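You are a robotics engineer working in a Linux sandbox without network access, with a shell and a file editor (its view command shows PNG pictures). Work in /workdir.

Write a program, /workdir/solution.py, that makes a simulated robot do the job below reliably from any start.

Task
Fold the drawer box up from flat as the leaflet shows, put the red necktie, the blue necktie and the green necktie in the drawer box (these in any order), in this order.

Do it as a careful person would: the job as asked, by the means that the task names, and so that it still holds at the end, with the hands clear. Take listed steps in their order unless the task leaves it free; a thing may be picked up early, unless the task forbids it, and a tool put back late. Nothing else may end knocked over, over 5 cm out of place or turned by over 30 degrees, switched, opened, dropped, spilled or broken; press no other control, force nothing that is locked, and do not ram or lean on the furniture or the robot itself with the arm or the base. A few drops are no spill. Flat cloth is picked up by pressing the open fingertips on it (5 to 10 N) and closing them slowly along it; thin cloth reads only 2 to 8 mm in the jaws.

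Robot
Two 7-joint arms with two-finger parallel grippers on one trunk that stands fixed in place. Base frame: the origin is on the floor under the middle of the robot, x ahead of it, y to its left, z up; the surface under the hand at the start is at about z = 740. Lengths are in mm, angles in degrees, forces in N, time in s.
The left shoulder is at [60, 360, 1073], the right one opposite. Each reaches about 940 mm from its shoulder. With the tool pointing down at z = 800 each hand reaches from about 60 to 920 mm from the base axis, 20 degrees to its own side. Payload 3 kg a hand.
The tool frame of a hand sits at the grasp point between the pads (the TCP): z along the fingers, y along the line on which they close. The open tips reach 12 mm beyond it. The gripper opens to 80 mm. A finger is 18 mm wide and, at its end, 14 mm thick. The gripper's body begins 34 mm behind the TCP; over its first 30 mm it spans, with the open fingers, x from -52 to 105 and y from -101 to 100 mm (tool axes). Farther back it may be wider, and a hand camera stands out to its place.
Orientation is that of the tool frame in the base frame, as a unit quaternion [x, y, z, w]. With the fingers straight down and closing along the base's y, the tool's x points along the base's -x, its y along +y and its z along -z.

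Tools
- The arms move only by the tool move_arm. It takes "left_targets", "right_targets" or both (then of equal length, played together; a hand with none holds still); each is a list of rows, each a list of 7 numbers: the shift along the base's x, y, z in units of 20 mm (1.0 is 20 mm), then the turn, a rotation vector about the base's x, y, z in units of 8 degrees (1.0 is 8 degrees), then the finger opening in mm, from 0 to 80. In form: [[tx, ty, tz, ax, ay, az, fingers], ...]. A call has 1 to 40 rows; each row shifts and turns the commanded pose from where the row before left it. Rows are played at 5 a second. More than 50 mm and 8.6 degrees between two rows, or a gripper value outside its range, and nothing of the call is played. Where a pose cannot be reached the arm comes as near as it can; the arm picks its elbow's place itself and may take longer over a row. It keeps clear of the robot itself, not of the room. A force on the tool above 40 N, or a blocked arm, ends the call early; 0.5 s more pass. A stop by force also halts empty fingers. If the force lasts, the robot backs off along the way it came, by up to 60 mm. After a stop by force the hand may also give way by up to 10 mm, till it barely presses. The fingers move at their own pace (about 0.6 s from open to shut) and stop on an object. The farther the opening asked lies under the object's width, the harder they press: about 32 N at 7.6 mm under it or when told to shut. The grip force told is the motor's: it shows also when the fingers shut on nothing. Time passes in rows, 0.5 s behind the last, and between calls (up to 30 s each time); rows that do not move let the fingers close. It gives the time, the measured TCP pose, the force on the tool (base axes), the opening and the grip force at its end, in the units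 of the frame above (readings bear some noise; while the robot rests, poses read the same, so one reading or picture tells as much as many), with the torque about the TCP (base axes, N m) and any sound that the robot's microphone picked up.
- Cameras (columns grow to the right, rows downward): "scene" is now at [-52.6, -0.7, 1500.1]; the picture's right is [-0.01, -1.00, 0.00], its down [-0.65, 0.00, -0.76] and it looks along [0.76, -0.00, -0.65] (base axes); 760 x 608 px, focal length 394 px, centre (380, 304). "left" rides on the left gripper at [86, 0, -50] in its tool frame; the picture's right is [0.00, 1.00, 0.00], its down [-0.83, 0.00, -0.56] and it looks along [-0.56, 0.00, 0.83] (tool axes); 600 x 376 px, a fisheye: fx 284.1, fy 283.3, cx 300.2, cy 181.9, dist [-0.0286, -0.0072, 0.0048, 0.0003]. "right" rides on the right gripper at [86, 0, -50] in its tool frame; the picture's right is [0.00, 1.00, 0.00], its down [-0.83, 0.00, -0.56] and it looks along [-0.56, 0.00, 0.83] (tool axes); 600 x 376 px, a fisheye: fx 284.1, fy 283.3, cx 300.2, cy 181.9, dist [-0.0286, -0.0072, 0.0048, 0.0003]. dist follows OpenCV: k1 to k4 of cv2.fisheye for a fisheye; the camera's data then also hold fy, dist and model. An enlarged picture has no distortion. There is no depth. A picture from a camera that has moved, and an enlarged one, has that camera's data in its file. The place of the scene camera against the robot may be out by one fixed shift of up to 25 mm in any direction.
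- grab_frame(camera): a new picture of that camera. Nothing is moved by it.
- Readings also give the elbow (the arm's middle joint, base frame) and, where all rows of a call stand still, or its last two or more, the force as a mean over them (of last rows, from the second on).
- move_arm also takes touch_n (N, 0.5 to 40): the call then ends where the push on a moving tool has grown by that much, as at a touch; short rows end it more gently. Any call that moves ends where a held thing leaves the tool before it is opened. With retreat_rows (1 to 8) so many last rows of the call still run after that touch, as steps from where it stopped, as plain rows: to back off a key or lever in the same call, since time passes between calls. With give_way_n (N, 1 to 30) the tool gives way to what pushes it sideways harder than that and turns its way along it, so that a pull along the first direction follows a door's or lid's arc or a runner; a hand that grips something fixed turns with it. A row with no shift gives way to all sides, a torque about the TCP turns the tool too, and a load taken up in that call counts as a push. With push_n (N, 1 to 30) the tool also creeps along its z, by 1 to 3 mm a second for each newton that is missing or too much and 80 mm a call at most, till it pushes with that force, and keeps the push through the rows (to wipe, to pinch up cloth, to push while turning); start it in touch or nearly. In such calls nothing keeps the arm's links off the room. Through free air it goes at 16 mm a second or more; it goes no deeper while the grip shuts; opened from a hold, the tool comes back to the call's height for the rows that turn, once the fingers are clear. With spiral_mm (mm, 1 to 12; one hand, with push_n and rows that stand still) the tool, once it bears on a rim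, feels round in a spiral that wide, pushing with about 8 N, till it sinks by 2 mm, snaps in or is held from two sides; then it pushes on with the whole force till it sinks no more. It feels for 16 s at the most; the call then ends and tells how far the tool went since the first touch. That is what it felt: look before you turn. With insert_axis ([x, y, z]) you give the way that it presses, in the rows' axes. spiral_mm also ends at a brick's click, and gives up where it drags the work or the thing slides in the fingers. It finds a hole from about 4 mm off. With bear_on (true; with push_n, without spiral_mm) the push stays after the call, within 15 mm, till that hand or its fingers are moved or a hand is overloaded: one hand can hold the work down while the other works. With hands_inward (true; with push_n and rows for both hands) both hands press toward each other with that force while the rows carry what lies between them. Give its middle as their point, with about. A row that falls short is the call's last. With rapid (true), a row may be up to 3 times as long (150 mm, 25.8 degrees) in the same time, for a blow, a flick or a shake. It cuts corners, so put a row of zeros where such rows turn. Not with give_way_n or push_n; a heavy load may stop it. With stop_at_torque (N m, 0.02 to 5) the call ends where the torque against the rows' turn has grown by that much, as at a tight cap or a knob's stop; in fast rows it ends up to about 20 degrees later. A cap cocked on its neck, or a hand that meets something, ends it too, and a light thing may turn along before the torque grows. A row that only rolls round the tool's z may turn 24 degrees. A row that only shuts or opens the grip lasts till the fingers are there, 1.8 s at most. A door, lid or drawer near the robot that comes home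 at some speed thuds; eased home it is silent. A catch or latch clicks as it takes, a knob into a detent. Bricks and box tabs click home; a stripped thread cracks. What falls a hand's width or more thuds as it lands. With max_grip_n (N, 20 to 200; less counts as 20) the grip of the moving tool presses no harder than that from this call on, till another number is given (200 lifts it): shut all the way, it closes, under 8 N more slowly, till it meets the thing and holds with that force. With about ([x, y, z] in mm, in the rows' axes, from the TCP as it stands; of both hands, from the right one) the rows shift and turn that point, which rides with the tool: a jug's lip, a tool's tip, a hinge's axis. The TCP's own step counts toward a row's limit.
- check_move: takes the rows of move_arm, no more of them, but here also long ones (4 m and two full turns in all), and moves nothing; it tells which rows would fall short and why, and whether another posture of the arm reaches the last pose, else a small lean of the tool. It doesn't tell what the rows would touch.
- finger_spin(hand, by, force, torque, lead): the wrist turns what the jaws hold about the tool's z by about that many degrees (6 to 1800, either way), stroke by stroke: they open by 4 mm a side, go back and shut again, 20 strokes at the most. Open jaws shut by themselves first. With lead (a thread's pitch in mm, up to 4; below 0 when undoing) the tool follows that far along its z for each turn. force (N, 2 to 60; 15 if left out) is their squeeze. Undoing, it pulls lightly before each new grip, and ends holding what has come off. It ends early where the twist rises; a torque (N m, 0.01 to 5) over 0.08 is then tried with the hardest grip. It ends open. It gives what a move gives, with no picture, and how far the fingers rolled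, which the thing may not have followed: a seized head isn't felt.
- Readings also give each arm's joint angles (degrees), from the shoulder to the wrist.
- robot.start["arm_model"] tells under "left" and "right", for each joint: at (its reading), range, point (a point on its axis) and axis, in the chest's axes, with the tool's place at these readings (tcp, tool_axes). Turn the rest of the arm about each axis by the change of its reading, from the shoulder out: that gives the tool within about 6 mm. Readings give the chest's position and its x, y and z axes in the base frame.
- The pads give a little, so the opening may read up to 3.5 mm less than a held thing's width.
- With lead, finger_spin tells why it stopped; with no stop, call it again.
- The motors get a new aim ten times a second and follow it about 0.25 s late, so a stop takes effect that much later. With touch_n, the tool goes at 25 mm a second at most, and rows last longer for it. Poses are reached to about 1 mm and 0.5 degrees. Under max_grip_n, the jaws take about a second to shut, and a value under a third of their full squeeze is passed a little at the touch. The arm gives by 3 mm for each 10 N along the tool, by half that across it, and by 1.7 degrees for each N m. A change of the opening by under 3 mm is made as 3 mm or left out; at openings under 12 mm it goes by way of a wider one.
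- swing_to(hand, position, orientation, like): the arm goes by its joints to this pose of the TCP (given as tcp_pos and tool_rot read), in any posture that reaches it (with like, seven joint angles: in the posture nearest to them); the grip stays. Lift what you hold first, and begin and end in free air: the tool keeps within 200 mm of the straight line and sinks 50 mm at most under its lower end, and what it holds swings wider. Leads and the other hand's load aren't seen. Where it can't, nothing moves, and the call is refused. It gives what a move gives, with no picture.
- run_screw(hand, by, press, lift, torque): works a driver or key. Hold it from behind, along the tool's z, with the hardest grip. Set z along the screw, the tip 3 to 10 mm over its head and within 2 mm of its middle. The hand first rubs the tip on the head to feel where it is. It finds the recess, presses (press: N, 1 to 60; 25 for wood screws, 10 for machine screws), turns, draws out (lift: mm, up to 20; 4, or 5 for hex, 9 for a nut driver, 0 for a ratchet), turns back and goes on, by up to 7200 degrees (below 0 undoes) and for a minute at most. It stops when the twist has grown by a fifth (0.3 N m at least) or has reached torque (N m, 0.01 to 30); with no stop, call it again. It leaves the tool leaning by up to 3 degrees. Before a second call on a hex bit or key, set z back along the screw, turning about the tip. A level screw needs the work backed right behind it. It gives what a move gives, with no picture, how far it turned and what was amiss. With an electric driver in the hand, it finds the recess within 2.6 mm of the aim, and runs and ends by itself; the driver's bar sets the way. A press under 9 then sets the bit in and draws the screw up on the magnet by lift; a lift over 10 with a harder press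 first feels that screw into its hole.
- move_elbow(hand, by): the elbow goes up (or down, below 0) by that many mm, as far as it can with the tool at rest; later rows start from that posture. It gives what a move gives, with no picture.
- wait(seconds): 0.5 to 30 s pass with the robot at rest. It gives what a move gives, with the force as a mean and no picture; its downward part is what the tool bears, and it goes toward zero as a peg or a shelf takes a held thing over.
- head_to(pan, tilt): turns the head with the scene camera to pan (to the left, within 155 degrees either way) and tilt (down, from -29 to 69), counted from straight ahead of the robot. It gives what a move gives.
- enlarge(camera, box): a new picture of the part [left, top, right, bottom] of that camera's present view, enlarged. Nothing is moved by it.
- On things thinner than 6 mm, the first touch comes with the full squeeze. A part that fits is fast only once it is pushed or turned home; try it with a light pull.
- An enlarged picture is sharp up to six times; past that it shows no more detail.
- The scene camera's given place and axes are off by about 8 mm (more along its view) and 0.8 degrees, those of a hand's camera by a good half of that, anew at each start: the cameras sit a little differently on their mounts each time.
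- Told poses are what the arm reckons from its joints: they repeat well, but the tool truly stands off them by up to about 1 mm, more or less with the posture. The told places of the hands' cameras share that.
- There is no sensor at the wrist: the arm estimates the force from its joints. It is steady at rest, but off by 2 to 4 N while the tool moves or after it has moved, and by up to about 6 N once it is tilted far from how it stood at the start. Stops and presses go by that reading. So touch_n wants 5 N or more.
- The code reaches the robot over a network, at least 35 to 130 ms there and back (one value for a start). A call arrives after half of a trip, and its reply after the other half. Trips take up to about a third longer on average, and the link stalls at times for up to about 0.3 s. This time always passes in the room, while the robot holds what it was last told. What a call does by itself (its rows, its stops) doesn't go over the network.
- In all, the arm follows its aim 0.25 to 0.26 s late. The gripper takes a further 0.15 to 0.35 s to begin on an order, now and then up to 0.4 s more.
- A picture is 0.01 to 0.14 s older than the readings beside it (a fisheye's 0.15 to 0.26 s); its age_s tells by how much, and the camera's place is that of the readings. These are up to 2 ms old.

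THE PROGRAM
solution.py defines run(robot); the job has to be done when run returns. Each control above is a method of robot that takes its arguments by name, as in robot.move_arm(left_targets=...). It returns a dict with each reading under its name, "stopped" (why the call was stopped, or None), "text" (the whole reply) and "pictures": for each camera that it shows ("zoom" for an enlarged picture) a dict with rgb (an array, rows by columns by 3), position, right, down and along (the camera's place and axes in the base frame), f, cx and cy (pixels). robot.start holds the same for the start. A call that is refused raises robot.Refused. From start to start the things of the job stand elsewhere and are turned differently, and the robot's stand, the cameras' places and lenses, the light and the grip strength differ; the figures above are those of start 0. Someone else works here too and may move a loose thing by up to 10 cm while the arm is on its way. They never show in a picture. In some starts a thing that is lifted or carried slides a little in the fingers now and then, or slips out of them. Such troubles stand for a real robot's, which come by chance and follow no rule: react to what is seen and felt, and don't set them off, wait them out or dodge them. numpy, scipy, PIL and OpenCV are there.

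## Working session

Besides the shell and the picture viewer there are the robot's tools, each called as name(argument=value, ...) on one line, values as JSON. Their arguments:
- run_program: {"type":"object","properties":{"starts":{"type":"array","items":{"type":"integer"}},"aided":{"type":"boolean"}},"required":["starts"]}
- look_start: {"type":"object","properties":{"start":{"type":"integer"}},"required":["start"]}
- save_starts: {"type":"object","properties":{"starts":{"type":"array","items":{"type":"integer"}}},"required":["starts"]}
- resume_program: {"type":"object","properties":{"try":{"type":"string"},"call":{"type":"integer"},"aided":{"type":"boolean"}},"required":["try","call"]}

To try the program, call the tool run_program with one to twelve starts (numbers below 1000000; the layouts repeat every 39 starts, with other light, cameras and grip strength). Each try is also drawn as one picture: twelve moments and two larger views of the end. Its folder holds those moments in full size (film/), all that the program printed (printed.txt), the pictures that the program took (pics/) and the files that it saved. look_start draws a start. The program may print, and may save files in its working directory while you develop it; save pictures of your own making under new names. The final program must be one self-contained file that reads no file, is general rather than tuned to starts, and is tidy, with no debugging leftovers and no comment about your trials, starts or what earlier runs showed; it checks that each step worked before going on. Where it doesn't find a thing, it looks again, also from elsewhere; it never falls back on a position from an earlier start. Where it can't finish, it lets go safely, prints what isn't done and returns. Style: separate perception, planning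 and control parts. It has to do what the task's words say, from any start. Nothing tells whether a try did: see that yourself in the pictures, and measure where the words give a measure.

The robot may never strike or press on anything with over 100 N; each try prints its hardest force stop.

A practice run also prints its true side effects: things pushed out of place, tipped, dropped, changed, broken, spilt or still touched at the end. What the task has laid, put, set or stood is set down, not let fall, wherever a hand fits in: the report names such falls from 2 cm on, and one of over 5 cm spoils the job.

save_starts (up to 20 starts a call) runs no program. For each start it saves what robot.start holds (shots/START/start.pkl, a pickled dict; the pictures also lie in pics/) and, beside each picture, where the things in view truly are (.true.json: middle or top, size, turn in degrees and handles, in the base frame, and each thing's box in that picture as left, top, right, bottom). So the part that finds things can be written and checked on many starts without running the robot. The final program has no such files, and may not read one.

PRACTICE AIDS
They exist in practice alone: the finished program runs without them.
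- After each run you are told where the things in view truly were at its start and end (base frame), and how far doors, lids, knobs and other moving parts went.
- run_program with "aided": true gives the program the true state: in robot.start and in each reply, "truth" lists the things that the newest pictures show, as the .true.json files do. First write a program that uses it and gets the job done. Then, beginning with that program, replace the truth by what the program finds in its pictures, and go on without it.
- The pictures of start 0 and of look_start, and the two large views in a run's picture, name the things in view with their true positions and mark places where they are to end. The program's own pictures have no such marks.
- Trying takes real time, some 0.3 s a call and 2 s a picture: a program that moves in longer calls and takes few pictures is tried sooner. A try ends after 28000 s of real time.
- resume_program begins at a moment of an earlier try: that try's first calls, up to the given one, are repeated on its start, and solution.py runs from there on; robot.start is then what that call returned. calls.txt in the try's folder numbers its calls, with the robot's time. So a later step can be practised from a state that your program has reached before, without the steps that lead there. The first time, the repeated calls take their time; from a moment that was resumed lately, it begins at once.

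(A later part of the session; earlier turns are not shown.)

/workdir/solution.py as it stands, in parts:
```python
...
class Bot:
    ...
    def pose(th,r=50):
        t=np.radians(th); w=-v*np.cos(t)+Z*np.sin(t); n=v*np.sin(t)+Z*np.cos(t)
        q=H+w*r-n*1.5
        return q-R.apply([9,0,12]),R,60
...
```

View /workdir/view/a.png

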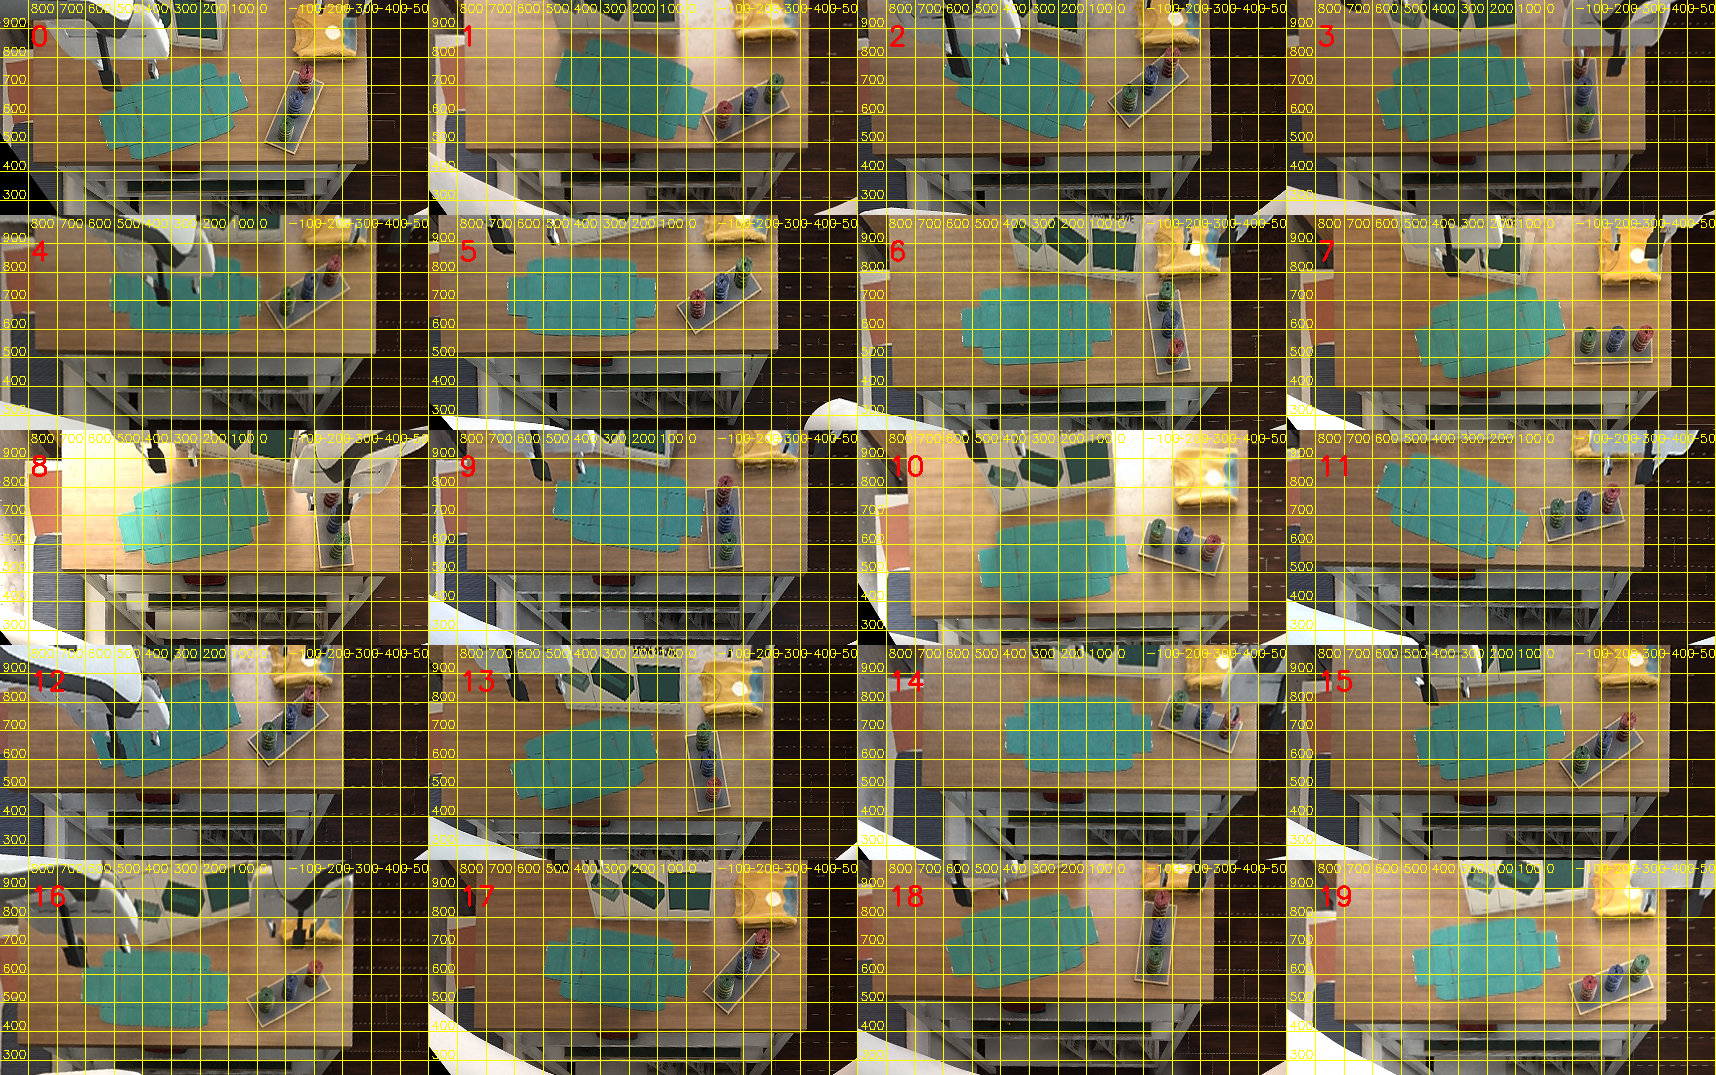

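```bash
cd /workdir && cat > dev/ctl.py <<'EOF'
import numpy as np, cv2
from scipy.spatial.transform import Rotation as Rot
np.set_printoptions(precision=1,suppress=True,linewidth=200)
X,Y,Z=np.eye(3)
TABLE=740.
DOWN=Rot.from_quat([0,1,0,0])
def sin(d): return np.sin(np.radians(d))
def cos(d): return np.cos(np.radians(d))
class Stuck(Exception): pass
class Pose:
    """TCP place, yaw (deg, continuous), lean (horizontal vector, deg, the way the wrist leans), opening."""
    def __init__(s,p,yaw,lean=(0,0,0),gap=80.):
        s.p=np.array(p,float); s.yaw=float(yaw); s.lean=np.array(lean,float); s.gap=float(gap)
    @property
    def R(s): return Rot.from_rotvec(np.cross(Z,s.lean),degrees=True)*Rot.from_euler('z',s.yaw,degrees=True)*DOWN
    def but(s,**k): return Pose(**{**dict(p=s.p,yaw=s.yaw,lean=s.lean,gap=s.gap),**k})
    def moved(s,d): return s.but(p=s.p+d)
    def with_point(s,tool,at): return s.but(p=at-s.R.apply(tool))
    def toward(s,o,t): return Pose(s.p+(o.p-s.p)*t,s.yaw+(o.yaw-s.yaw)*t,s.lean+(o.lean-s.lean)*t,o.gap)
class Frame:
    def __init__(s,x,y,yaw):
        s.c=np.array([x,y,TABLE]); s.yaw=float(yaw)
        s.v=np.array([cos(yaw),sin(yaw),0]); s.u=np.array([sin(yaw),-cos(yaw),0])
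    def at(s,u,v,z=0): return s.c+s.u*u+s.v*v+Z*z
class Hand:
    def __init__(s,robot,name,log):
        s.robot,s.name,s.log=robot,name,log
        s.reading=robot.start; s.aim=s.measured()
    def get(s,k): return np.array(s.reading[f'{s.name}_{k}'],float)
    def measured(s):
        R=Rot.from_quat(s.get('tool_rot')); up=-R.apply(Z)
        h=np.hypot(up[0],up[1]); lean=np.array([up[0],up[1],0])/max(h,1e-9)*np.degrees(np.arctan2(h,up[2]))
        y=(Rot.from_rotvec(np.cross(Z,lean),degrees=True).inv()*R).apply(Y)
        yaw=np.degrees(np.arctan2(-y[0],y[1]))
        p=s.get('tcp_pos'); side=1 if s.name=='left' else -1
        mid=np.degrees(np.arctan2(p[1]-360*side,p[0]-60))-45*side
        near=s.aim.yaw if hasattr(s,'aim') else mid
        return Pose(p,near+(yaw-near+180)%360-180,lean,min(80,s.aim.gap if hasattr(s,'aim') else s.get('finger_gap')))
    def rows(s,way,step,dstep=8):
        out=[]; a=s.aim
        for b in way:
            n=int(max(1,np.ceil(np.linalg.norm(b.p-a.p)/step),np.ceil(np.hypot(b.yaw-a.yaw,np.linalg.norm(b.lean-a.lean))*1.05/dstep)))
            out+=[a.toward(b,k/n) for k in range(1,n+1)]; a=b
        return out
    def go(s,*way,step=35,tag='',tol=12,**kw):
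        poses=s.rows(way,step)
        for i in range(0,len(poses),40):
            part=poses[i:i+40]; rows=[]; a=s.aim
            for b in part:
                rows.append([float(x) for x in (*(b.p-a.p)/20,*(b.R*a.R.inv()).as_rotvec(degrees=True)/8,b.gap)]); a=b
            s.reading=s.robot.move_arm(**{s.name+'_targets':rows},**kw); s.aim=a
            m=s.measured(); r=s.reading
            s.log(s,tag,m)
            if r['stopped']:
                s.aim=m
                if 'touch_n' in kw and 'limit' not in r['stopped']: return True
                raise Stuck(r['stopped'])
            if 'push_n' in kw:
                z=np.array(kw.get('insert_axis',a.R.apply(Z))); s.aim=a.moved(z*((m.p-a.p)@z))
            elif np.linalg.norm(m.p-a.p)>tol:
                print(r['text']); raise Stuck('fell short')
        return False
    def shift(s,d,**kw): return s.go(s.aim.moved(d),**kw)
    def still(s,n,**kw): return s.go(*[s.aim]*n,**kw)
    def jaws(s,gap,n=4,**kw):
        s.go(*[s.aim.but(gap=gap)]*n,tag=f'jaws {gap}',**kw); return float(s.get('finger_gap'))
    def press(s,force,**kw):
        s.still(5,push_n=6,tag='press'); s.still(5,push_n=force,tag='press',**kw)
    def lift_off(s,dz=30):
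        s.shift(Z*dz,tol=20,tag='off'); s.aim=s.aim.but(p=s.measured().p)
class Truth:
    def __init__(s,robot):
        s.r=robot; s.T={}; s.upd(robot.start); s.fresh=set()
    def upd(s,r):
        tr=r.get('truth') or []
        s.fresh={t['name'] for t in tr}
        for t in tr: s.T[t['name']]=t
    def log(s,h,tag,m):
        r=h.reading; s.upd(r)
        tail=[t for t in r['text'].split('head pan, tilt')[1].split('\n')[1:] if t and 'stops so far' not in t]
        print(f"[{r['time_s']:.0f}] {h.name[0]} {tag} {m.p} e{m.p-h.aim.p} F{h.get('ft_force')} g{h.get('finger_gap')} |",s.state(),(r['stopped'] or '')[:90],' '.join(tail)[:160] if not r['stopped'] else '',*[f'{k}={r[k]}' for k in r if 'sound' in k or 'reach' in k or 'hear' in k])
    def state(s):
        b=s.T.get('drawer box',{'centre':[0,0,0],'yaw':0,'tilt':0})
        return '%.0f,%.0f,%.0f y%.0f t%d '%(*b['centre'],b['yaw']%180-90,b['tilt'])+' '.join(''.join(w[0] for w in n.split()[2:])+'%.0f'%t['now']+('' if n in s.fresh else '?') for n,t in sorted(s.T.items()) if 'now' in t and abs(t['now'])>1.5)
    def box(s):
        s.upd(s.r.grab_frame(camera='scene'))
        b=s.T['drawer box']; a=b['yaw']
        ends=[t for n,t in s.T.items() if n in s.fresh and 'axis' in t and ('outer' in n)]
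        if ends: ax=ends[0]['axis']; a=np.degrees(np.arctan2(ax[1],ax[0]))-90
        return Frame(*b['centre'][:2],a%180-90)
    def zoom(s,p,w=70):
        sc=s.r.grab_frame(camera='scene')['pictures']['scene']
        d=np.array(p)-sc['position']; u=sc['cx']+sc['f']*d@sc['right']/(d@sc['along']); v=sc['cy']+sc['f']*d@sc['down']/(d@sc['along'])
        s.upd(s.r.enlarge(camera='scene',box=[int(u-w),int(v-w*.8),int(u+w),int(v+w*.8)]))
EOF
cat > dev/job.py <<'EOF'
HV=71.5; WALL=63.3; EAR_U=125.; END_U=128.2
class Job:
    def __init__(s,robot,edge,yc):
        s.robot=robot; s.eye=Truth(robot); s.edge=edge; s.yc=yc
        s.L=Hand(robot,'left',s.eye.log); s.R=Hand(robot,'right',s.eye.log)
    def up(s,h,z=TABLE+130):
        if h.aim.p[2]<z: h.shift(Z*(z-h.aim.p[2]),tag='up')
    def over(s,h,pose,z=TABLE+130,near=12):
        s.up(h,z)
        h.go(pose.but(p=[*pose.p[:2],z]),pose.moved(Z*near),tag='over')
    def drag(s,goal):
        L=s.L
        for k in range(4):
            b=s.eye.box()
            if np.linalg.norm(b.c-goal.c)<12 and abs(b.yaw-goal.yaw)<5: break
            s.over(L,Pose(b.at(0,0,15),b.yaw,gap=80),z=TABLE+60,near=3); L.press(11)
            z=L.aim.p[2]
            L.go(Pose([*goal.c[:2],z],goal.yaw,gap=80),step=6,push_n=11,tag='drag'); L.lift_off()
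    def wall(s):
        L,R=s.L,s.R; b=s.eye.box()
        hold=Pose(b.c,b.yaw,b.v*8,80).with_point([0,0,12],b.at(-70,10,4.3))
        s.over(L,hold,near=3); L.press(20,bear_on=True)
        base=Pose(b.c,b.yaw+180,-b.v*45,40)
        def at(th,r=52): return base.with_point([9,0,12],b.at(80,-HV-r*cos(th)-1.5*sin(th),1.5+r*sin(th)-1.5*cos(th)))
        p=at(0)
        s.up(R,TABLE+200)
        R.go(p.moved(b.u*100-b.v*20+Z*200),p.moved(-b.v*22+Z*60),p.moved(-b.v*22-Z*16),tag='front')
        R.go(p.moved(-Z*16),step=10,tag='under')
        R.go(*[at(a) for a in range(0,46,5)],step=8,tag='raise')
        R.go(*[at(a) for a in range(50,138,4)],at(138),step=8,tag='fold')
        s.robot.wait(seconds=9)
        R.go(*[at(a) for a in range(130,60,-8)],step=8,tag='back')
        R.go(R.aim.moved(-b.v*15+Z*60),R.aim.moved(b.u*200+Z*150),tag='away')
        L.lift_off()
    def carry(s,goal,turn=0):
        L=s.L; b=s.eye.box(); lean=5
        def grip(f,yaw): return Pose(f.at(0,-HV-52*sin(lean),1.5+52*cos(lean)+4),yaw-90,-f.v*lean,0)
        g=grip(b,b.yaw)
        s.over(L,g.but(gap=40),near=0); L.jaws(0,6,max_grip_n=25)
        y1=goal.yaw+turn
        n=int(max(abs(y1-b.yaw)/6,np.linalg.norm(goal.c-b.c)/15))+1
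        way=[]
        for k in range(1,n+1):
            f=Frame(*(b.c+(goal.c-b.c)*k/n)[:2],b.yaw+(y1-b.yaw)*k/n); way.append(grip(f,f.yaw))
        L.go(*way,tag='carry'); L.jaws(40); s.up(L)
EOF
cat > dev/m.py <<'EOF'
def run(robot):
    J=Job(robot,362,190)
    at_edge=Frame(J.edge+HV+10,J.yc,0)
    J.drag(Frame(520,190,-15))
    J.drag(at_edge); J.wall(); J.carry(at_edge,180); J.wall(); J.carry(Frame(515,190,0))
    J.eye.zoom(J.eye.box().c,110)
EOF
cat dev/ctl.py dev/job.py dev/m.py > solution.py
```

```text
(no output)
```

run_program(starts=[37], aided=true)

```text
start 37: the program crashed; ended at 39 s after 33 calls; force stops 1, the hardest at 40 N; side effects: none; picture: runs/026_start37/film.png
truly, at the start (base frame, mm): drawer box middle [597.0, 146.0, 741.0], turned -87.0 degrees; necktie middle [628.0, -219.0, 776.0], turned -173.0 degrees; drawer box inside top [601.0, 146.0, 743.0], turned -87.0 degrees; necktie middle [537.0, -230.0, 776.0], turned -103.0 degrees; necktie middle [446.0, -240.0, 776.0], turned -33.0 degrees; necktie board middle [537.0, -230.0, 744.0], turned 97.0 degrees; drawer box leaflet middle [876.0, 241.0, 873.0], turned -77.0 degrees; drawer box left back ear middle [691.0, 308.0, 741.0], turned to 0.0 degrees (shut 90.0, open 0.0); drawer box back wall middle [700.0, 151.0, 741.0], turned to 0.0 degrees (shut 90.0, open 0.0); drawer box left outer wall middle [589.0, 306.0, 741.0], turned to 0.0 degrees (shut 90.0, open 0.0); drawer box left wall top middle [587.0, 340.0, 741.0], turned to 0.0 degrees (shut 90.0, open 0.0); drawer box right inner wall middle [608.0, -83.0, 741.0], turned to 0.0 degrees (shut 90.0, open 0.0); drawer box right front ear middle [503.0, -16.0, 741.0], turned to 0.0 degrees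 (shut 90.0, open 0.0); drawer box left inner wall middle [586.0, 375.0, 741.0], turned to 0.0 degrees (shut 90.0, open 0.0); drawer box right wall top middle [606.0, -49.0, 741.0], turned to 0.0 degrees (shut 90.0, open 0.0); drawer box left front ear middle [487.0, 298.0, 741.0], turned to 0.0 degrees (shut 90.0, open 0.0)
truly, at the end (base frame, mm): drawer box middle [486.0, 188.0, 741.0], turned -95.0 degrees; necktie middle [628.0, -219.0, 776.0], turned -173.0 degrees; drawer box inside top [490.0, 188.0, 743.0], turned -95.0 degrees; necktie middle [537.0, -230.0, 776.0], turned -103.0 degrees; necktie middle [446.0, -240.0, 776.0], turned -33.0 degrees; drawer box front wall middle [383.0, 197.0, 742.0], turned to 0.0 degrees (shut 90.0, open 0.0); drawer box back wall middle [589.0, 179.0, 742.0], turned to 0.0 degrees (shut 90.0, open 0.0); drawer box right outer wall middle [472.0, 29.0, 742.0], turned to 0.0 degrees (shut 90.0, open 0.0); drawer box left outer wall middle [500.0, 347.0, 742.0], turned to 0.0 degrees (shut 90.0, open 0.0); small folded red t-shirt middle [520.0, 258.0, 611.0], turned -89.0 degrees; small folded teal t-shirt middle [524.0, 251.0, 590.0], turned -91.0 degrees; drawer box right front ear middle [371.0, 40.0, 742.0], turned to 0.0 degrees (shut 90.0, open 0.0); drawer box left front ear middle [398.0, 353.0, 742.0], turned to 0.0 degrees (shut 90.0, open 0.0); drawer box right back ear middle [574.0, 23.0, 742.0], turned to 0.0 degrees (shut 90.0, open 0.0); drawer box left back ear middle [601.0, 336.0, 742.0], turned to 0.0 degrees (shut 90.0, open 0.0); drawer box right wall top middle [469.0, -6.0, 742.0], turned to 0.0 degrees (shut 90.0, open 0.0)
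truly, parts that move: drawer box left back ear turns from 90 (shut) to 0 (open) degrees: 0 at the start, 0 to 0 on the way, 0 at the end; drawer box back wall turns from 90 (shut) to 0 (open) degrees: 0 at the start, 0 to 0 on the way, 0 at the end; drawer box left outer wall turns from 90 (shut) to 0 (open) degrees: 0 at the start, 0 to 0 on the way, 0 at the end; drawer box left wall top turns from 90 (shut) to 0 (open) degrees: 0 at the start, 0 to 0 on the way, 0 at the end; drawer box right inner wall turns from 90 (shut) to 0 (open) degrees: 0 at the start, 0 to 0 on the way, 0 at the end; drawer box right front ear turns from 90 (shut) to 0 (open) degrees: 0 at the start, 0 to 0 on the way, 0 at the end; drawer box left inner wall turns from 90 (shut) to 0 (open) degrees: 0 at the start, 0 to 0 on the way, 0 at the end; drawer box right wall top turns from 90 (shut) to 0 (open) degrees: 0 at the start, 0 to 0 on the way, 0 at the end
r [525.9 182.5 758.2] e[-0.1  0.5  0.2] F[-0.7  0.1  0.3] g79.9 | 526,182,741 y-6 t0   
[21] l press [525.6 181.8 755.3] e[-0.4 -0.2 -2.7] F[-2.2  2.5  4.3] g79.9 | 526,182,741 y-6 t0   
[23] l press [525.6 181.8 755.2] e[-0.4 -0.2 -0.1] F[-4.7  3.3 11.5] g79.9 | 526,182,741 y-6 t0   
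[24] l drag [522.  188.9 755.4] e[ 2.  -1.1  0.2] F[ 1.4 -4.1  7.8] g79.9 | 524,185,741 y-6 t0   
[25] l off [519.4 191.3 779.4] e[-0.6  1.3 -6. ] F[ 0.2 -1.  -2.4] g79.9 | 523,185,741 y-6 t0   
[26] l up [519.1 190.6 801. ] e[-0.3 -0.7  1. ] F[-1.  -2.4 -3.6] g79.9 | 523,185,741 y-6 t0   
[27] l over [523.1 184.  759.4] e[ 0.1 -1.   1.4] F[-1.7  1.4 -0.8] g79.9 | 523,185,741 y-6 t0   
[28] l press [523.2 184.2 755.3] e[ 0.2 -0.8 -2.7] F[-3.9  0.9  5.8] g79.9 | 523,185,741 y-6 t0   
[30] l press [523.2 184.2 755.2] e[ 0.2 -0.8 -0.1] F[-5.9  1.7 12.9] g79.9 | 524,185,741 y-6 t0   
[31] l drag [521.9 187.7 755.4] e[ 1.9 -2.3  0.2] F[-1.4 -2.3  8.4] g79.9 | 523,186,741 y-7 t0   
[32] l off [520.4 189.3 779.4] e[ 0.4 -0.7 -6. ] F[-1.   0.5 -3.5] g79.9 | 523,186,741 y-7 t0   
[32] l up [520.  189.  800.2] e[-0.4 -0.3  0.2] F[-0.7  0.  -2.9] g79.9 | 523,186,741 y-7 t0   
[34] l over [522.6 185.6 758.5] e[-0.4 -0.4  0.5] F[-1.9  2.4 -1.5] g79.9 | 523,186,741 y-7 t0   
[35] l press [522.8 186.  755.4] e[-0.2  0.  -2.6] F[-3.2  1.1  5.4] g79.9 | 523,186,741 y-7 t0   
[37] l press [522.8 186.  755.4] e[-0.2  0.   0. ] F[-4.8  1.9 10.3] g79.9 | 523,186,741 y-7 t0   
[39] l drag [481.6 187.4 755.4] e[38.1 -2.6  0. ] F[-1.  -0.2  1.4] g79.9 | 486,188,741 y-5 t0  stopped in row 10 (left hand): the force on the tool passed its limit at 40 N (the reading 
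Traceback (most recent call last):
  File "solution.py", line 144, in run
    J.drag(at_edge); J.wall(); J.carry(at_edge,180); J.wall(); J.carry(Frame(515,190,0))
    ~~~~~~^^^^^^^^^
  File "solution.py", line 112, in drag
    L.go(Pose([*goal.c[:2],z],goal.yaw,gap=80),step=6,push_n=11,tag='drag'); L.lift_off()
    ~~~~^^^^^^^^^^^^^^^^^^^^^^^^^^^^^^^^^^^^^^^^^^^^^^^^^^^^^^^^^^^^^^^^^^^
  File "solution.py", line 57, in go
    raise Stuck(r['stopped'])
<run_path>.Stuck: stopped in row 10 (left hand): the force on the tool passed its limit at 40 N (the readings are from after the stop); the commanded pose is now the measured one
```

```bash
cd /workdir && cat > dev/kin.py <<'EOF'
import pickle,numpy as np,json,glob
from scipy.spatial.transform import Rotation as Rot
from scipy.optimize import least_squares
exec(open('/workdir/dev/ctl.py').read().split('class Hand')[0])
M=pickle.load(open('/workdir/shots/37/start.pkl','rb'))['arm_model']
def fk(h,q):
    m=M[h]; R=np.eye(3); t=np.zeros(3); pts=[]
    for i in range(7):
        p=np.array(m['point'][i]); a=np.array(m['axis'][i]); a=a/np.linalg.norm(a)
        pts.append(R@p+t)
        r=Rot.from_rotvec(a*np.radians(q[i]-m['at'][i])).as_matrix()
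        t=t+R@(p-r@p); R=R@r
    return R@np.array(m['tcp'])+t+[0,0,1073],R@np.array(m['tool_axes']).T,np.array(pts)+[0,0,1073]
def ik(h,pose,q0=None):
    m=M[h]; lo,hi=np.array(m['range']).T; side=1 if h=='left' else -1
    az=np.degrees(np.arctan2(pose.p[1]-360*side,pose.p[0]-60))
    if q0 is None: q0=np.clip([-az*side,30,0,100,0,50,(pose.yaw-az)*side],lo+1,hi-1)
    Rt=pose.R.as_matrix()
    def f(q):
        p,R,_=fk(h,q); return np.r_[p-pose.p,Rot.from_matrix(R@Rt.T).as_rotvec()*300,(q-q0)*0.002]
    r=least_squares(f,q0,bounds=(lo,hi)); return r.x,np.linalg.norm(r.fun[:6])
def layouts():
    out=[]
    for s in range(39):
        T={}
        for f in sorted(glob.glob(f'/workdir/shots/{s}/pics/*.true.json')):
            for t in json.load(open(f))['things']: T[t['name']]=t
        b=T['drawer box']; out.append((Frame(*b['centre'][:2],b['yaw']%180-90),T))
    return out
if __name__=='__main__':
    for d in (240,260,280,300,780,800,810,820,830,840):
        q,e=ik('right',Pose([60+d*cos(40),-360+d*sin(40),752],90)); print(d,q,round(e,1))
    for s,(b,T) in enumerate(layouts()):
        r=b.at(205,-82)[:2]-[60,-360]; l=b.at(-205,82)[:2]-[60,360]; l2=b.at(205,82)[:2]-[60,360]
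        print(s,round(b.yaw),'R rf',round(np.hypot(*r)),'L lb',round(np.hypot(*l)),'L rb',round(np.hypot(*l2)),end=' | ' if s%2==0 else '\n')
EOF
python dev/kin.py
```

```text
240 [  83.    20.1  -20.3  163.4  108.5    7.2 -134.8] 0.0
260 [  72.3   19.7  -11.7  161.5  101.4    4.  -130.2] 0.0
280 [ 40.   17.   -0.  172.1  -0.   -9.1 -50. ] 0.0
300 [ 40.   17.4  -0.  169.1  -0.   -6.5 -50. ] 0.0
780 [ 40.   70.6  -0.   52.6   0.   56.8 -50. ] 0.0
800 [ 40.   84.5  -0.   26.8   0.   68.6 -50. ] 1.4
810 [ 40.   84.5  -0.   26.8   0.   67.8 -50. ] 9.8
820 [ 40.   84.5  -0.   26.8   0.   66.9 -50. ] 18.1
830 [ 40.   84.5  -0.   26.8   0.   66.1 -50. ] 26.5
840 [ 40.   84.6  -0.   26.8   0.   65.2 -50. ] 35.0
0 17 R rf 699 L lb 613 L rb 761 | 1 -17 R rf 603 L lb 741 L rb 731
2 -22 R rf 701 L lb 793 L rb 688 | 3 13 R rf 715 L lb 651 L rb 764
4 -1 R rf 695 L lb 739 L rb 790 | 5 -1 R rf 765 L lb 755 L rb 742
6 1 R rf 638 L lb 647 L rb 710 | 7 12 R rf 597 L lb 582 L rb 761
8 12 R rf 692 L lb 672 L rb 823 | 9 -7 R rf 672 L lb 771 L rb 808
10 5 R rf 555 L lb 550 L rb 674 | 11 -20 R rf 705 L lb 800 L rb 710
12 19 R rf 796 L lb 699 L rb 838 | 13 16 R rf 724 L lb 608 L rb 701
14 1 R rf 627 L lb 722 L rb 853 | 15 10 R rf 697 L lb 693 L rb 831
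16 -2 R rf 680 L lb 630 L rb 602 | 17 -8 R rf 624 L lb 679 L rb 691
18 15 R rf 761 L lb 688 L rb 808 | 19 8 R rf 680 L lb 679 L rb 800
20 -9 R rf 608 L lb 700 L rb 732 | 21 3 R rf 545 L lb 557 L rb 676
22 -14 R rf 482 L lb 621 L rb 682 | 23 -32 R rf 478 L lb 667 L rb 624
24 -4 R rf 746 L lb 766 L rb 751 | 25 -3 R rf 696 L lb 677 L rb 658
26 -34 R rf 561 L lb 799 L rb 719 | 27 16 R rf 700 L lb 620 L rb 760
28 -17 R rf 551 L lb 667 L rb 666 | 29 -35 R rf 711 L lb 777 L rb 579
30 -8 R rf 648 L lb 713 L rb 722 | 31 -3 R rf 717 L lb 686 L rb 649
32 -31 R rf 609 L lb 711 L rb 588 | 33 -8 R rf 545 L lb 649 L rb 718
34 -9 R rf 676 L lb 720 L rb 699 | 35 -34 R rf 628 L lb 722 L rb 572
36 9 R rf 767 L lb 726 L rb 799 | 37 3 R rf 552 L lb 608 L rb 754
38 16 R rf 815 L lb 715 L rb 803 | 
```

View /workdir/view/b.png

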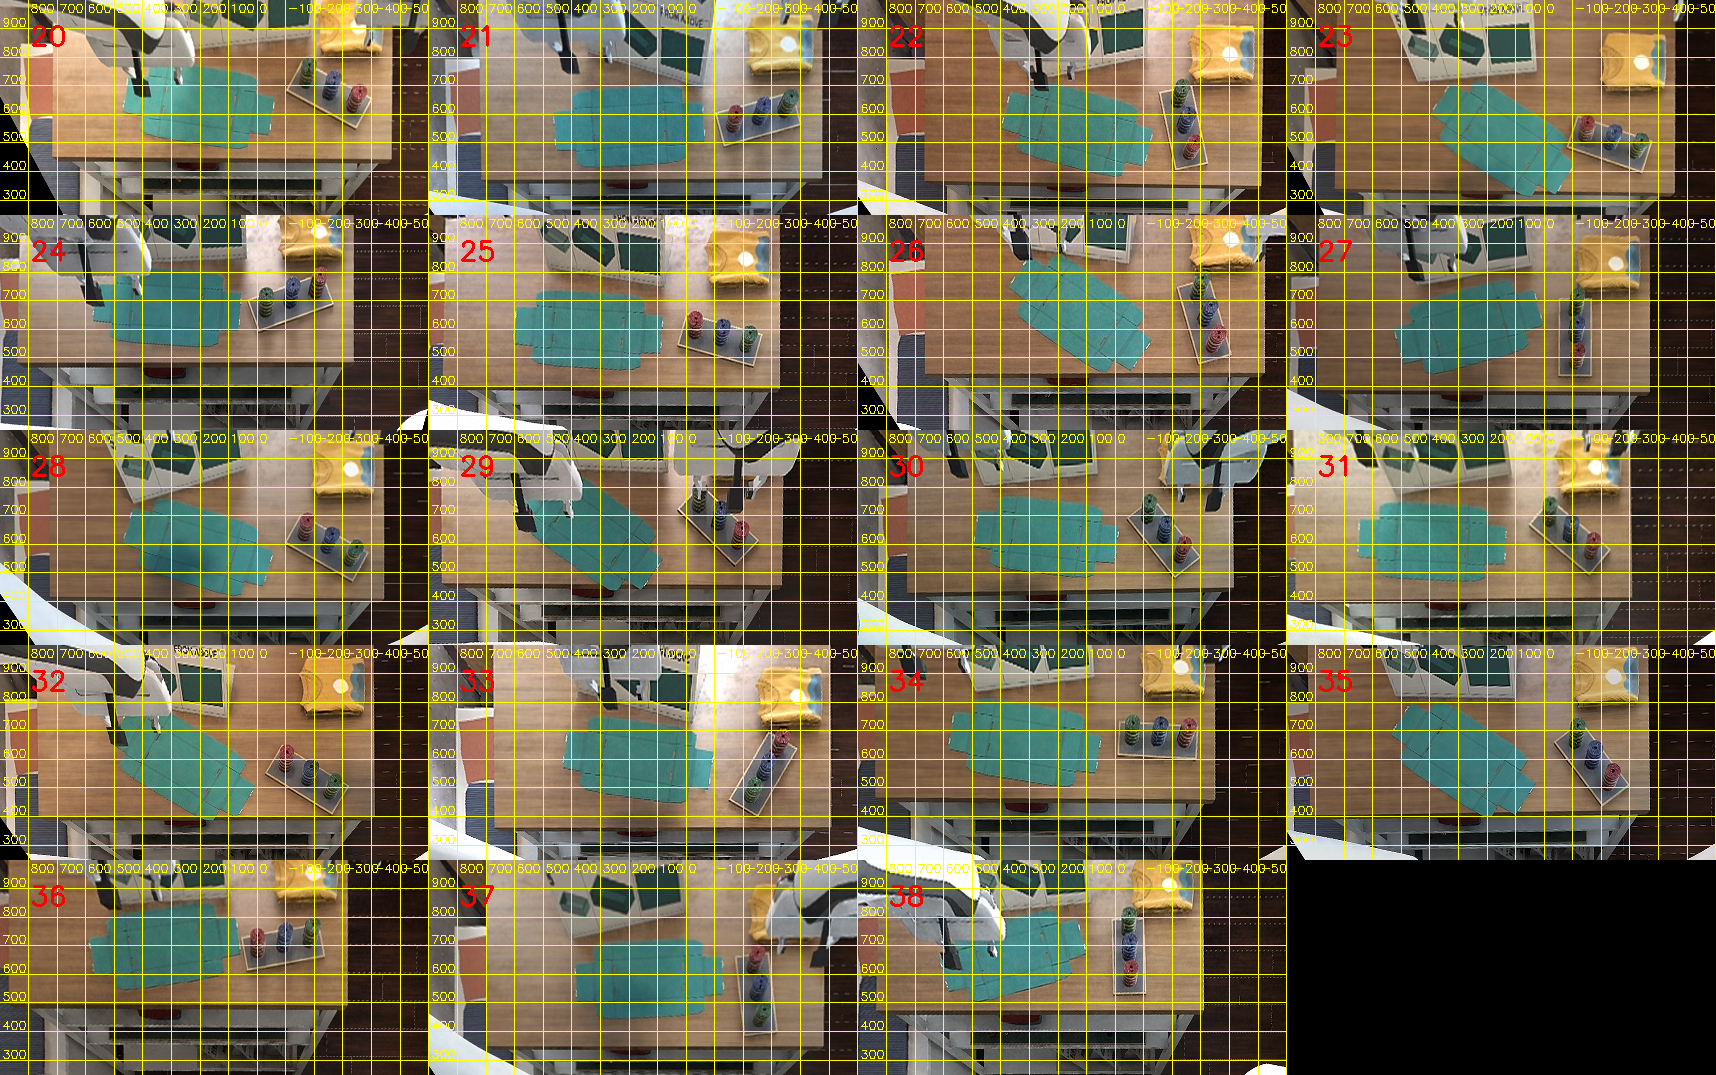

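```bash
cd /workdir && cat dev/ctl.py dev/job.py dev/m.py
```

```text
import numpy as np, cv2
from scipy.spatial.transform import Rotation as Rot
np.set_printoptions(precision=1,suppress=True,linewidth=200)
X,Y,Z=np.eye(3)
TABLE=740.
DOWN=Rot.from_quat([0,1,0,0])
def sin(d): return np.sin(np.radians(d))
def cos(d): return np.cos(np.radians(d))
class Stuck(Exception): pass
class Pose:
    """TCP place, yaw (deg, continuous), lean (horizontal vector, deg, the way the wrist leans), opening."""
    def __init__(s,p,yaw,lean=(0,0,0),gap=80.):
        s.p=np.array(p,float); s.yaw=float(yaw); s.lean=np.array(lean,float); s.gap=float(gap)
    @property
    def R(s): return Rot.from_rotvec(np.cross(Z,s.lean),degrees=True)*Rot.from_euler('z',s.yaw,degrees=True)*DOWN
    def but(s,**k): return Pose(**{**dict(p=s.p,yaw=s.yaw,lean=s.lean,gap=s.gap),**k})
    def moved(s,d): return s.but(p=s.p+d)
    def with_point(s,tool,at): return s.but(p=at-s.R.apply(tool))
    def toward(s,o,t): return Pose(s.p+(o.p-s.p)*t,s.yaw+(o.yaw-s.yaw)*t,s.lean+(o.lean-s.lean)*t,o.gap)
class Frame:
    def __init__(s,x,y,yaw):
        s.c=np.array([x,y,TABLE]); s.yaw=float(yaw)
        s.v=np.array([cos(yaw),sin(yaw),0]); s.u=np.array([sin(yaw),-cos(yaw),0])
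    def at(s,u,v,z=0): return s.c+s.u*u+s.v*v+Z*z
class Hand:
    def __init__(s,robot,name,log):
        s.robot,s.name,s.log=robot,name,log
        s.reading=robot.start; s.aim=s.measured()
    def get(s,k): return np.array(s.reading[f'{s.name}_{k}'],float)
    def measured(s):
        R=Rot.from_quat(s.get('tool_rot')); up=-R.apply(Z)
        h=np.hypot(up[0],up[1]); lean=np.array([up[0],up[1],0])/max(h,1e-9)*np.degrees(np.arctan2(h,up[2]))
        y=(Rot.from_rotvec(np.cross(Z,lean),degrees=True).inv()*R).apply(Y)
        yaw=np.degrees(np.arctan2(-y[0],y[1]))
        p=s.get('tcp_pos'); side=1 if s.name=='left' else -1
        mid=np.degrees(np.arctan2(p[1]-360*side,p[0]-60))-45*side
        near=s.aim.yaw if hasattr(s,'aim') else mid
        return Pose(p,near+(yaw-near+180)%360-180,lean,min(80,s.aim.gap if hasattr(s,'aim') else s.get('finger_gap')))
    def rows(s,way,step,dstep=8):
        out=[]; a=s.aim
        for b in way:
            n=int(max(1,np.ceil(np.linalg.norm(b.p-a.p)/step),np.ceil(np.hypot(b.yaw-a.yaw,np.linalg.norm(b.lean-a.lean))*1.05/dstep)))
            out+=[a.toward(b,k/n) for k in range(1,n+1)]; a=b
        return out
    def go(s,*way,step=35,tag='',tol=12,**kw):
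        poses=s.rows(way,step)
        for i in range(0,len(poses),40):
            part=poses[i:i+40]; rows=[]; a=s.aim
            for b in part:
                rows.append([float(x) for x in (*(b.p-a.p)/20,*(b.R*a.R.inv()).as_rotvec(degrees=True)/8,b.gap)]); a=b
            s.reading=s.robot.move_arm(**{s.name+'_targets':rows},**kw); s.aim=a
            m=s.measured(); r=s.reading
            s.log(s,tag,m)
            if r['stopped']:
                s.aim=m
                if 'touch_n' in kw and 'limit' not in r['stopped']: return True
                raise Stuck(r['stopped'])
            if 'push_n' in kw:
                z=np.array(kw.get('insert_axis',a.R.apply(Z))); s.aim=a.moved(z*((m.p-a.p)@z))
            elif np.linalg.norm(m.p-a.p)>tol:
                print(r['text']); raise Stuck('fell short')
        return False
    def shift(s,d,**kw): return s.go(s.aim.moved(d),**kw)
    def still(s,n,**kw): return s.go(*[s.aim]*n,**kw)
    def jaws(s,gap,n=4,**kw):
        s.go(*[s.aim.but(gap=gap)]*n,tag=f'jaws {gap}',**kw); return float(s.get('finger_gap'))
    def press(s,force,**kw):
        s.still(5,push_n=6,tag='press'); s.still(5,push_n=force,tag='press',**kw)
    def lift_off(s,dz=30):
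        s.shift(Z*dz,tol=20,tag='off'); s.aim=s.aim.but(p=s.measured().p)
class Truth:
    def __init__(s,robot):
        s.r=robot; s.T={}; s.upd(robot.start); s.fresh=set()
    def upd(s,r):
        tr=r.get('truth') or []
        s.fresh={t['name'] for t in tr}
        for t in tr: s.T[t['name']]=t
    def log(s,h,tag,m):
        r=h.reading; s.upd(r)
        tail=[t for t in r['text'].split('head pan, tilt')[1].split('\n')[1:] if t and 'stops so far' not in t]
        print(f"[{r['time_s']:.0f}] {h.name[0]} {tag} {m.p} e{m.p-h.aim.p} F{h.get('ft_force')} g{h.get('finger_gap')} |",s.state(),(r['stopped'] or '')[:90],' '.join(tail)[:160] if not r['stopped'] else '',*[f'{k}={r[k]}' for k in r if 'sound' in k or 'reach' in k or 'hear' in k])
    def state(s):
        b=s.T.get('drawer box',{'centre':[0,0,0],'yaw':0,'tilt':0})
        return '%.0f,%.0f,%.0f y%.0f t%d '%(*b['centre'],b['yaw']%180-90,b['tilt'])+' '.join(''.join(w[0] for w in n.split()[2:])+'%.0f'%t['now']+('' if n in s.fresh else '?') for n,t in sorted(s.T.items()) if 'now' in t and abs(t['now'])>1.5)
    def box(s):
        s.upd(s.r.grab_frame(camera='scene'))
        b=s.T['drawer box']; a=b['yaw']
        ends=[t for n,t in s.T.items() if n in s.fresh and 'axis' in t and ('outer' in n)]
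        if ends: ax=ends[0]['axis']; a=np.degrees(np.arctan2(ax[1],ax[0]))-90
        return Frame(*b['centre'][:2],a%180-90)
    def zoom(s,p,w=70):
        sc=s.r.grab_frame(camera='scene')['pictures']['scene']
        d=np.array(p)-sc['position']; u=sc['cx']+sc['f']*d@sc['right']/(d@sc['along']); v=sc['cy']+sc['f']*d@sc['down']/(d@sc['along'])
        s.upd(s.r.enlarge(camera='scene',box=[int(u-w),int(v-w*.8),int(u+w),int(v+w*.8)]))
HV=71.5; WALL=63.3; EAR_U=125.; END_U=128.2
class Job:
    def __init__(s,robot,edge,yc):
        s.robot=robot; s.eye=Truth(robot); s.edge=edge; s.yc=yc
        s.L=Hand(robot,'left',s.eye.log); s.R=Hand(robot,'right',s.eye.log)
    def up(s,h,z=TABLE+130):
        if h.aim.p[2]<z: h.shift(Z*(z-h.aim.p[2]),tag='up')
    def over(s,h,pose,z=TABLE+130,near=12):
        s.up(h,z)
        h.go(pose.but(p=[*pose.p[:2],z]),pose.moved(Z*near),tag='over')
    def drag(s,goal):
        L=s.L
        for k in range(4):
            b=s.eye.box()
            if np.linalg.norm(b.c-goal.c)<12 and abs(b.yaw-goal.yaw)<5: break
            s.over(L,Pose(b.at(0,0,15),b.yaw,gap=80),z=TABLE+60,near=3); L.press(11)
            z=L.aim.p[2]
            L.go(Pose([*goal.c[:2],z],goal.yaw,gap=80),step=6,push_n=11,tag='drag'); L.lift_off()
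    def wall(s):
        L,R=s.L,s.R; b=s.eye.box()
        hold=Pose(b.c,b.yaw,b.v*8,80).with_point([0,0,12],b.at(-70,10,4.3))
        s.over(L,hold,near=3); L.press(20,bear_on=True)
        base=Pose(b.c,b.yaw+180,-b.v*45,40)
        def at(th,r=52): return base.with_point([9,0,12],b.at(80,-HV-r*cos(th)-1.5*sin(th),1.5+r*sin(th)-1.5*cos(th)))
        p=at(0)
        s.up(R,TABLE+200)
        R.go(p.moved(b.u*100-b.v*20+Z*200),p.moved(-b.v*22+Z*60),p.moved(-b.v*22-Z*16),tag='front')
        R.go(p.moved(-Z*16),step=10,tag='under')
        R.go(*[at(a) for a in range(0,46,5)],step=8,tag='raise')
        R.go(*[at(a) for a in range(50,138,4)],at(138),step=8,tag='fold')
        s.robot.wait(seconds=9)
        R.go(*[at(a) for a in range(130,60,-8)],step=8,tag='back')
        R.go(R.aim.moved(-b.v*15+Z*60),R.aim.moved(b.u*200+Z*150),tag='away')
        L.lift_off()
    def carry(s,goal,turn=0):
        L=s.L; b=s.eye.box(); lean=5
        def grip(f,yaw): return Pose(f.at(0,-HV-52*sin(lean),1.5+52*cos(lean)+4),yaw-90,-f.v*lean,0)
        g=grip(b,b.yaw)
        s.over(L,g.but(gap=40),near=0); L.jaws(0,6,max_grip_n=25)
        y1=goal.yaw+turn
        n=int(max(abs(y1-b.yaw)/6,np.linalg.norm(goal.c-b.c)/15))+1
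        way=[]
        for k in range(1,n+1):
            f=Frame(*(b.c+(goal.c-b.c)*k/n)[:2],b.yaw+(y1-b.yaw)*k/n); way.append(grip(f,f.yaw))
        L.go(*way,tag='carry'); L.jaws(40); s.up(L)
def run(robot):
    J=Job(robot,362,190)
    at_edge=Frame(J.edge+HV+10,J.yc,0)
    J.drag(Frame(520,190,-15))
    J.drag(at_edge); J.wall(); J.carry(at_edge,180); J.wall(); J.carry(Frame(515,190,0))
    J.eye.zoom(J.eye.box().c,110)
```

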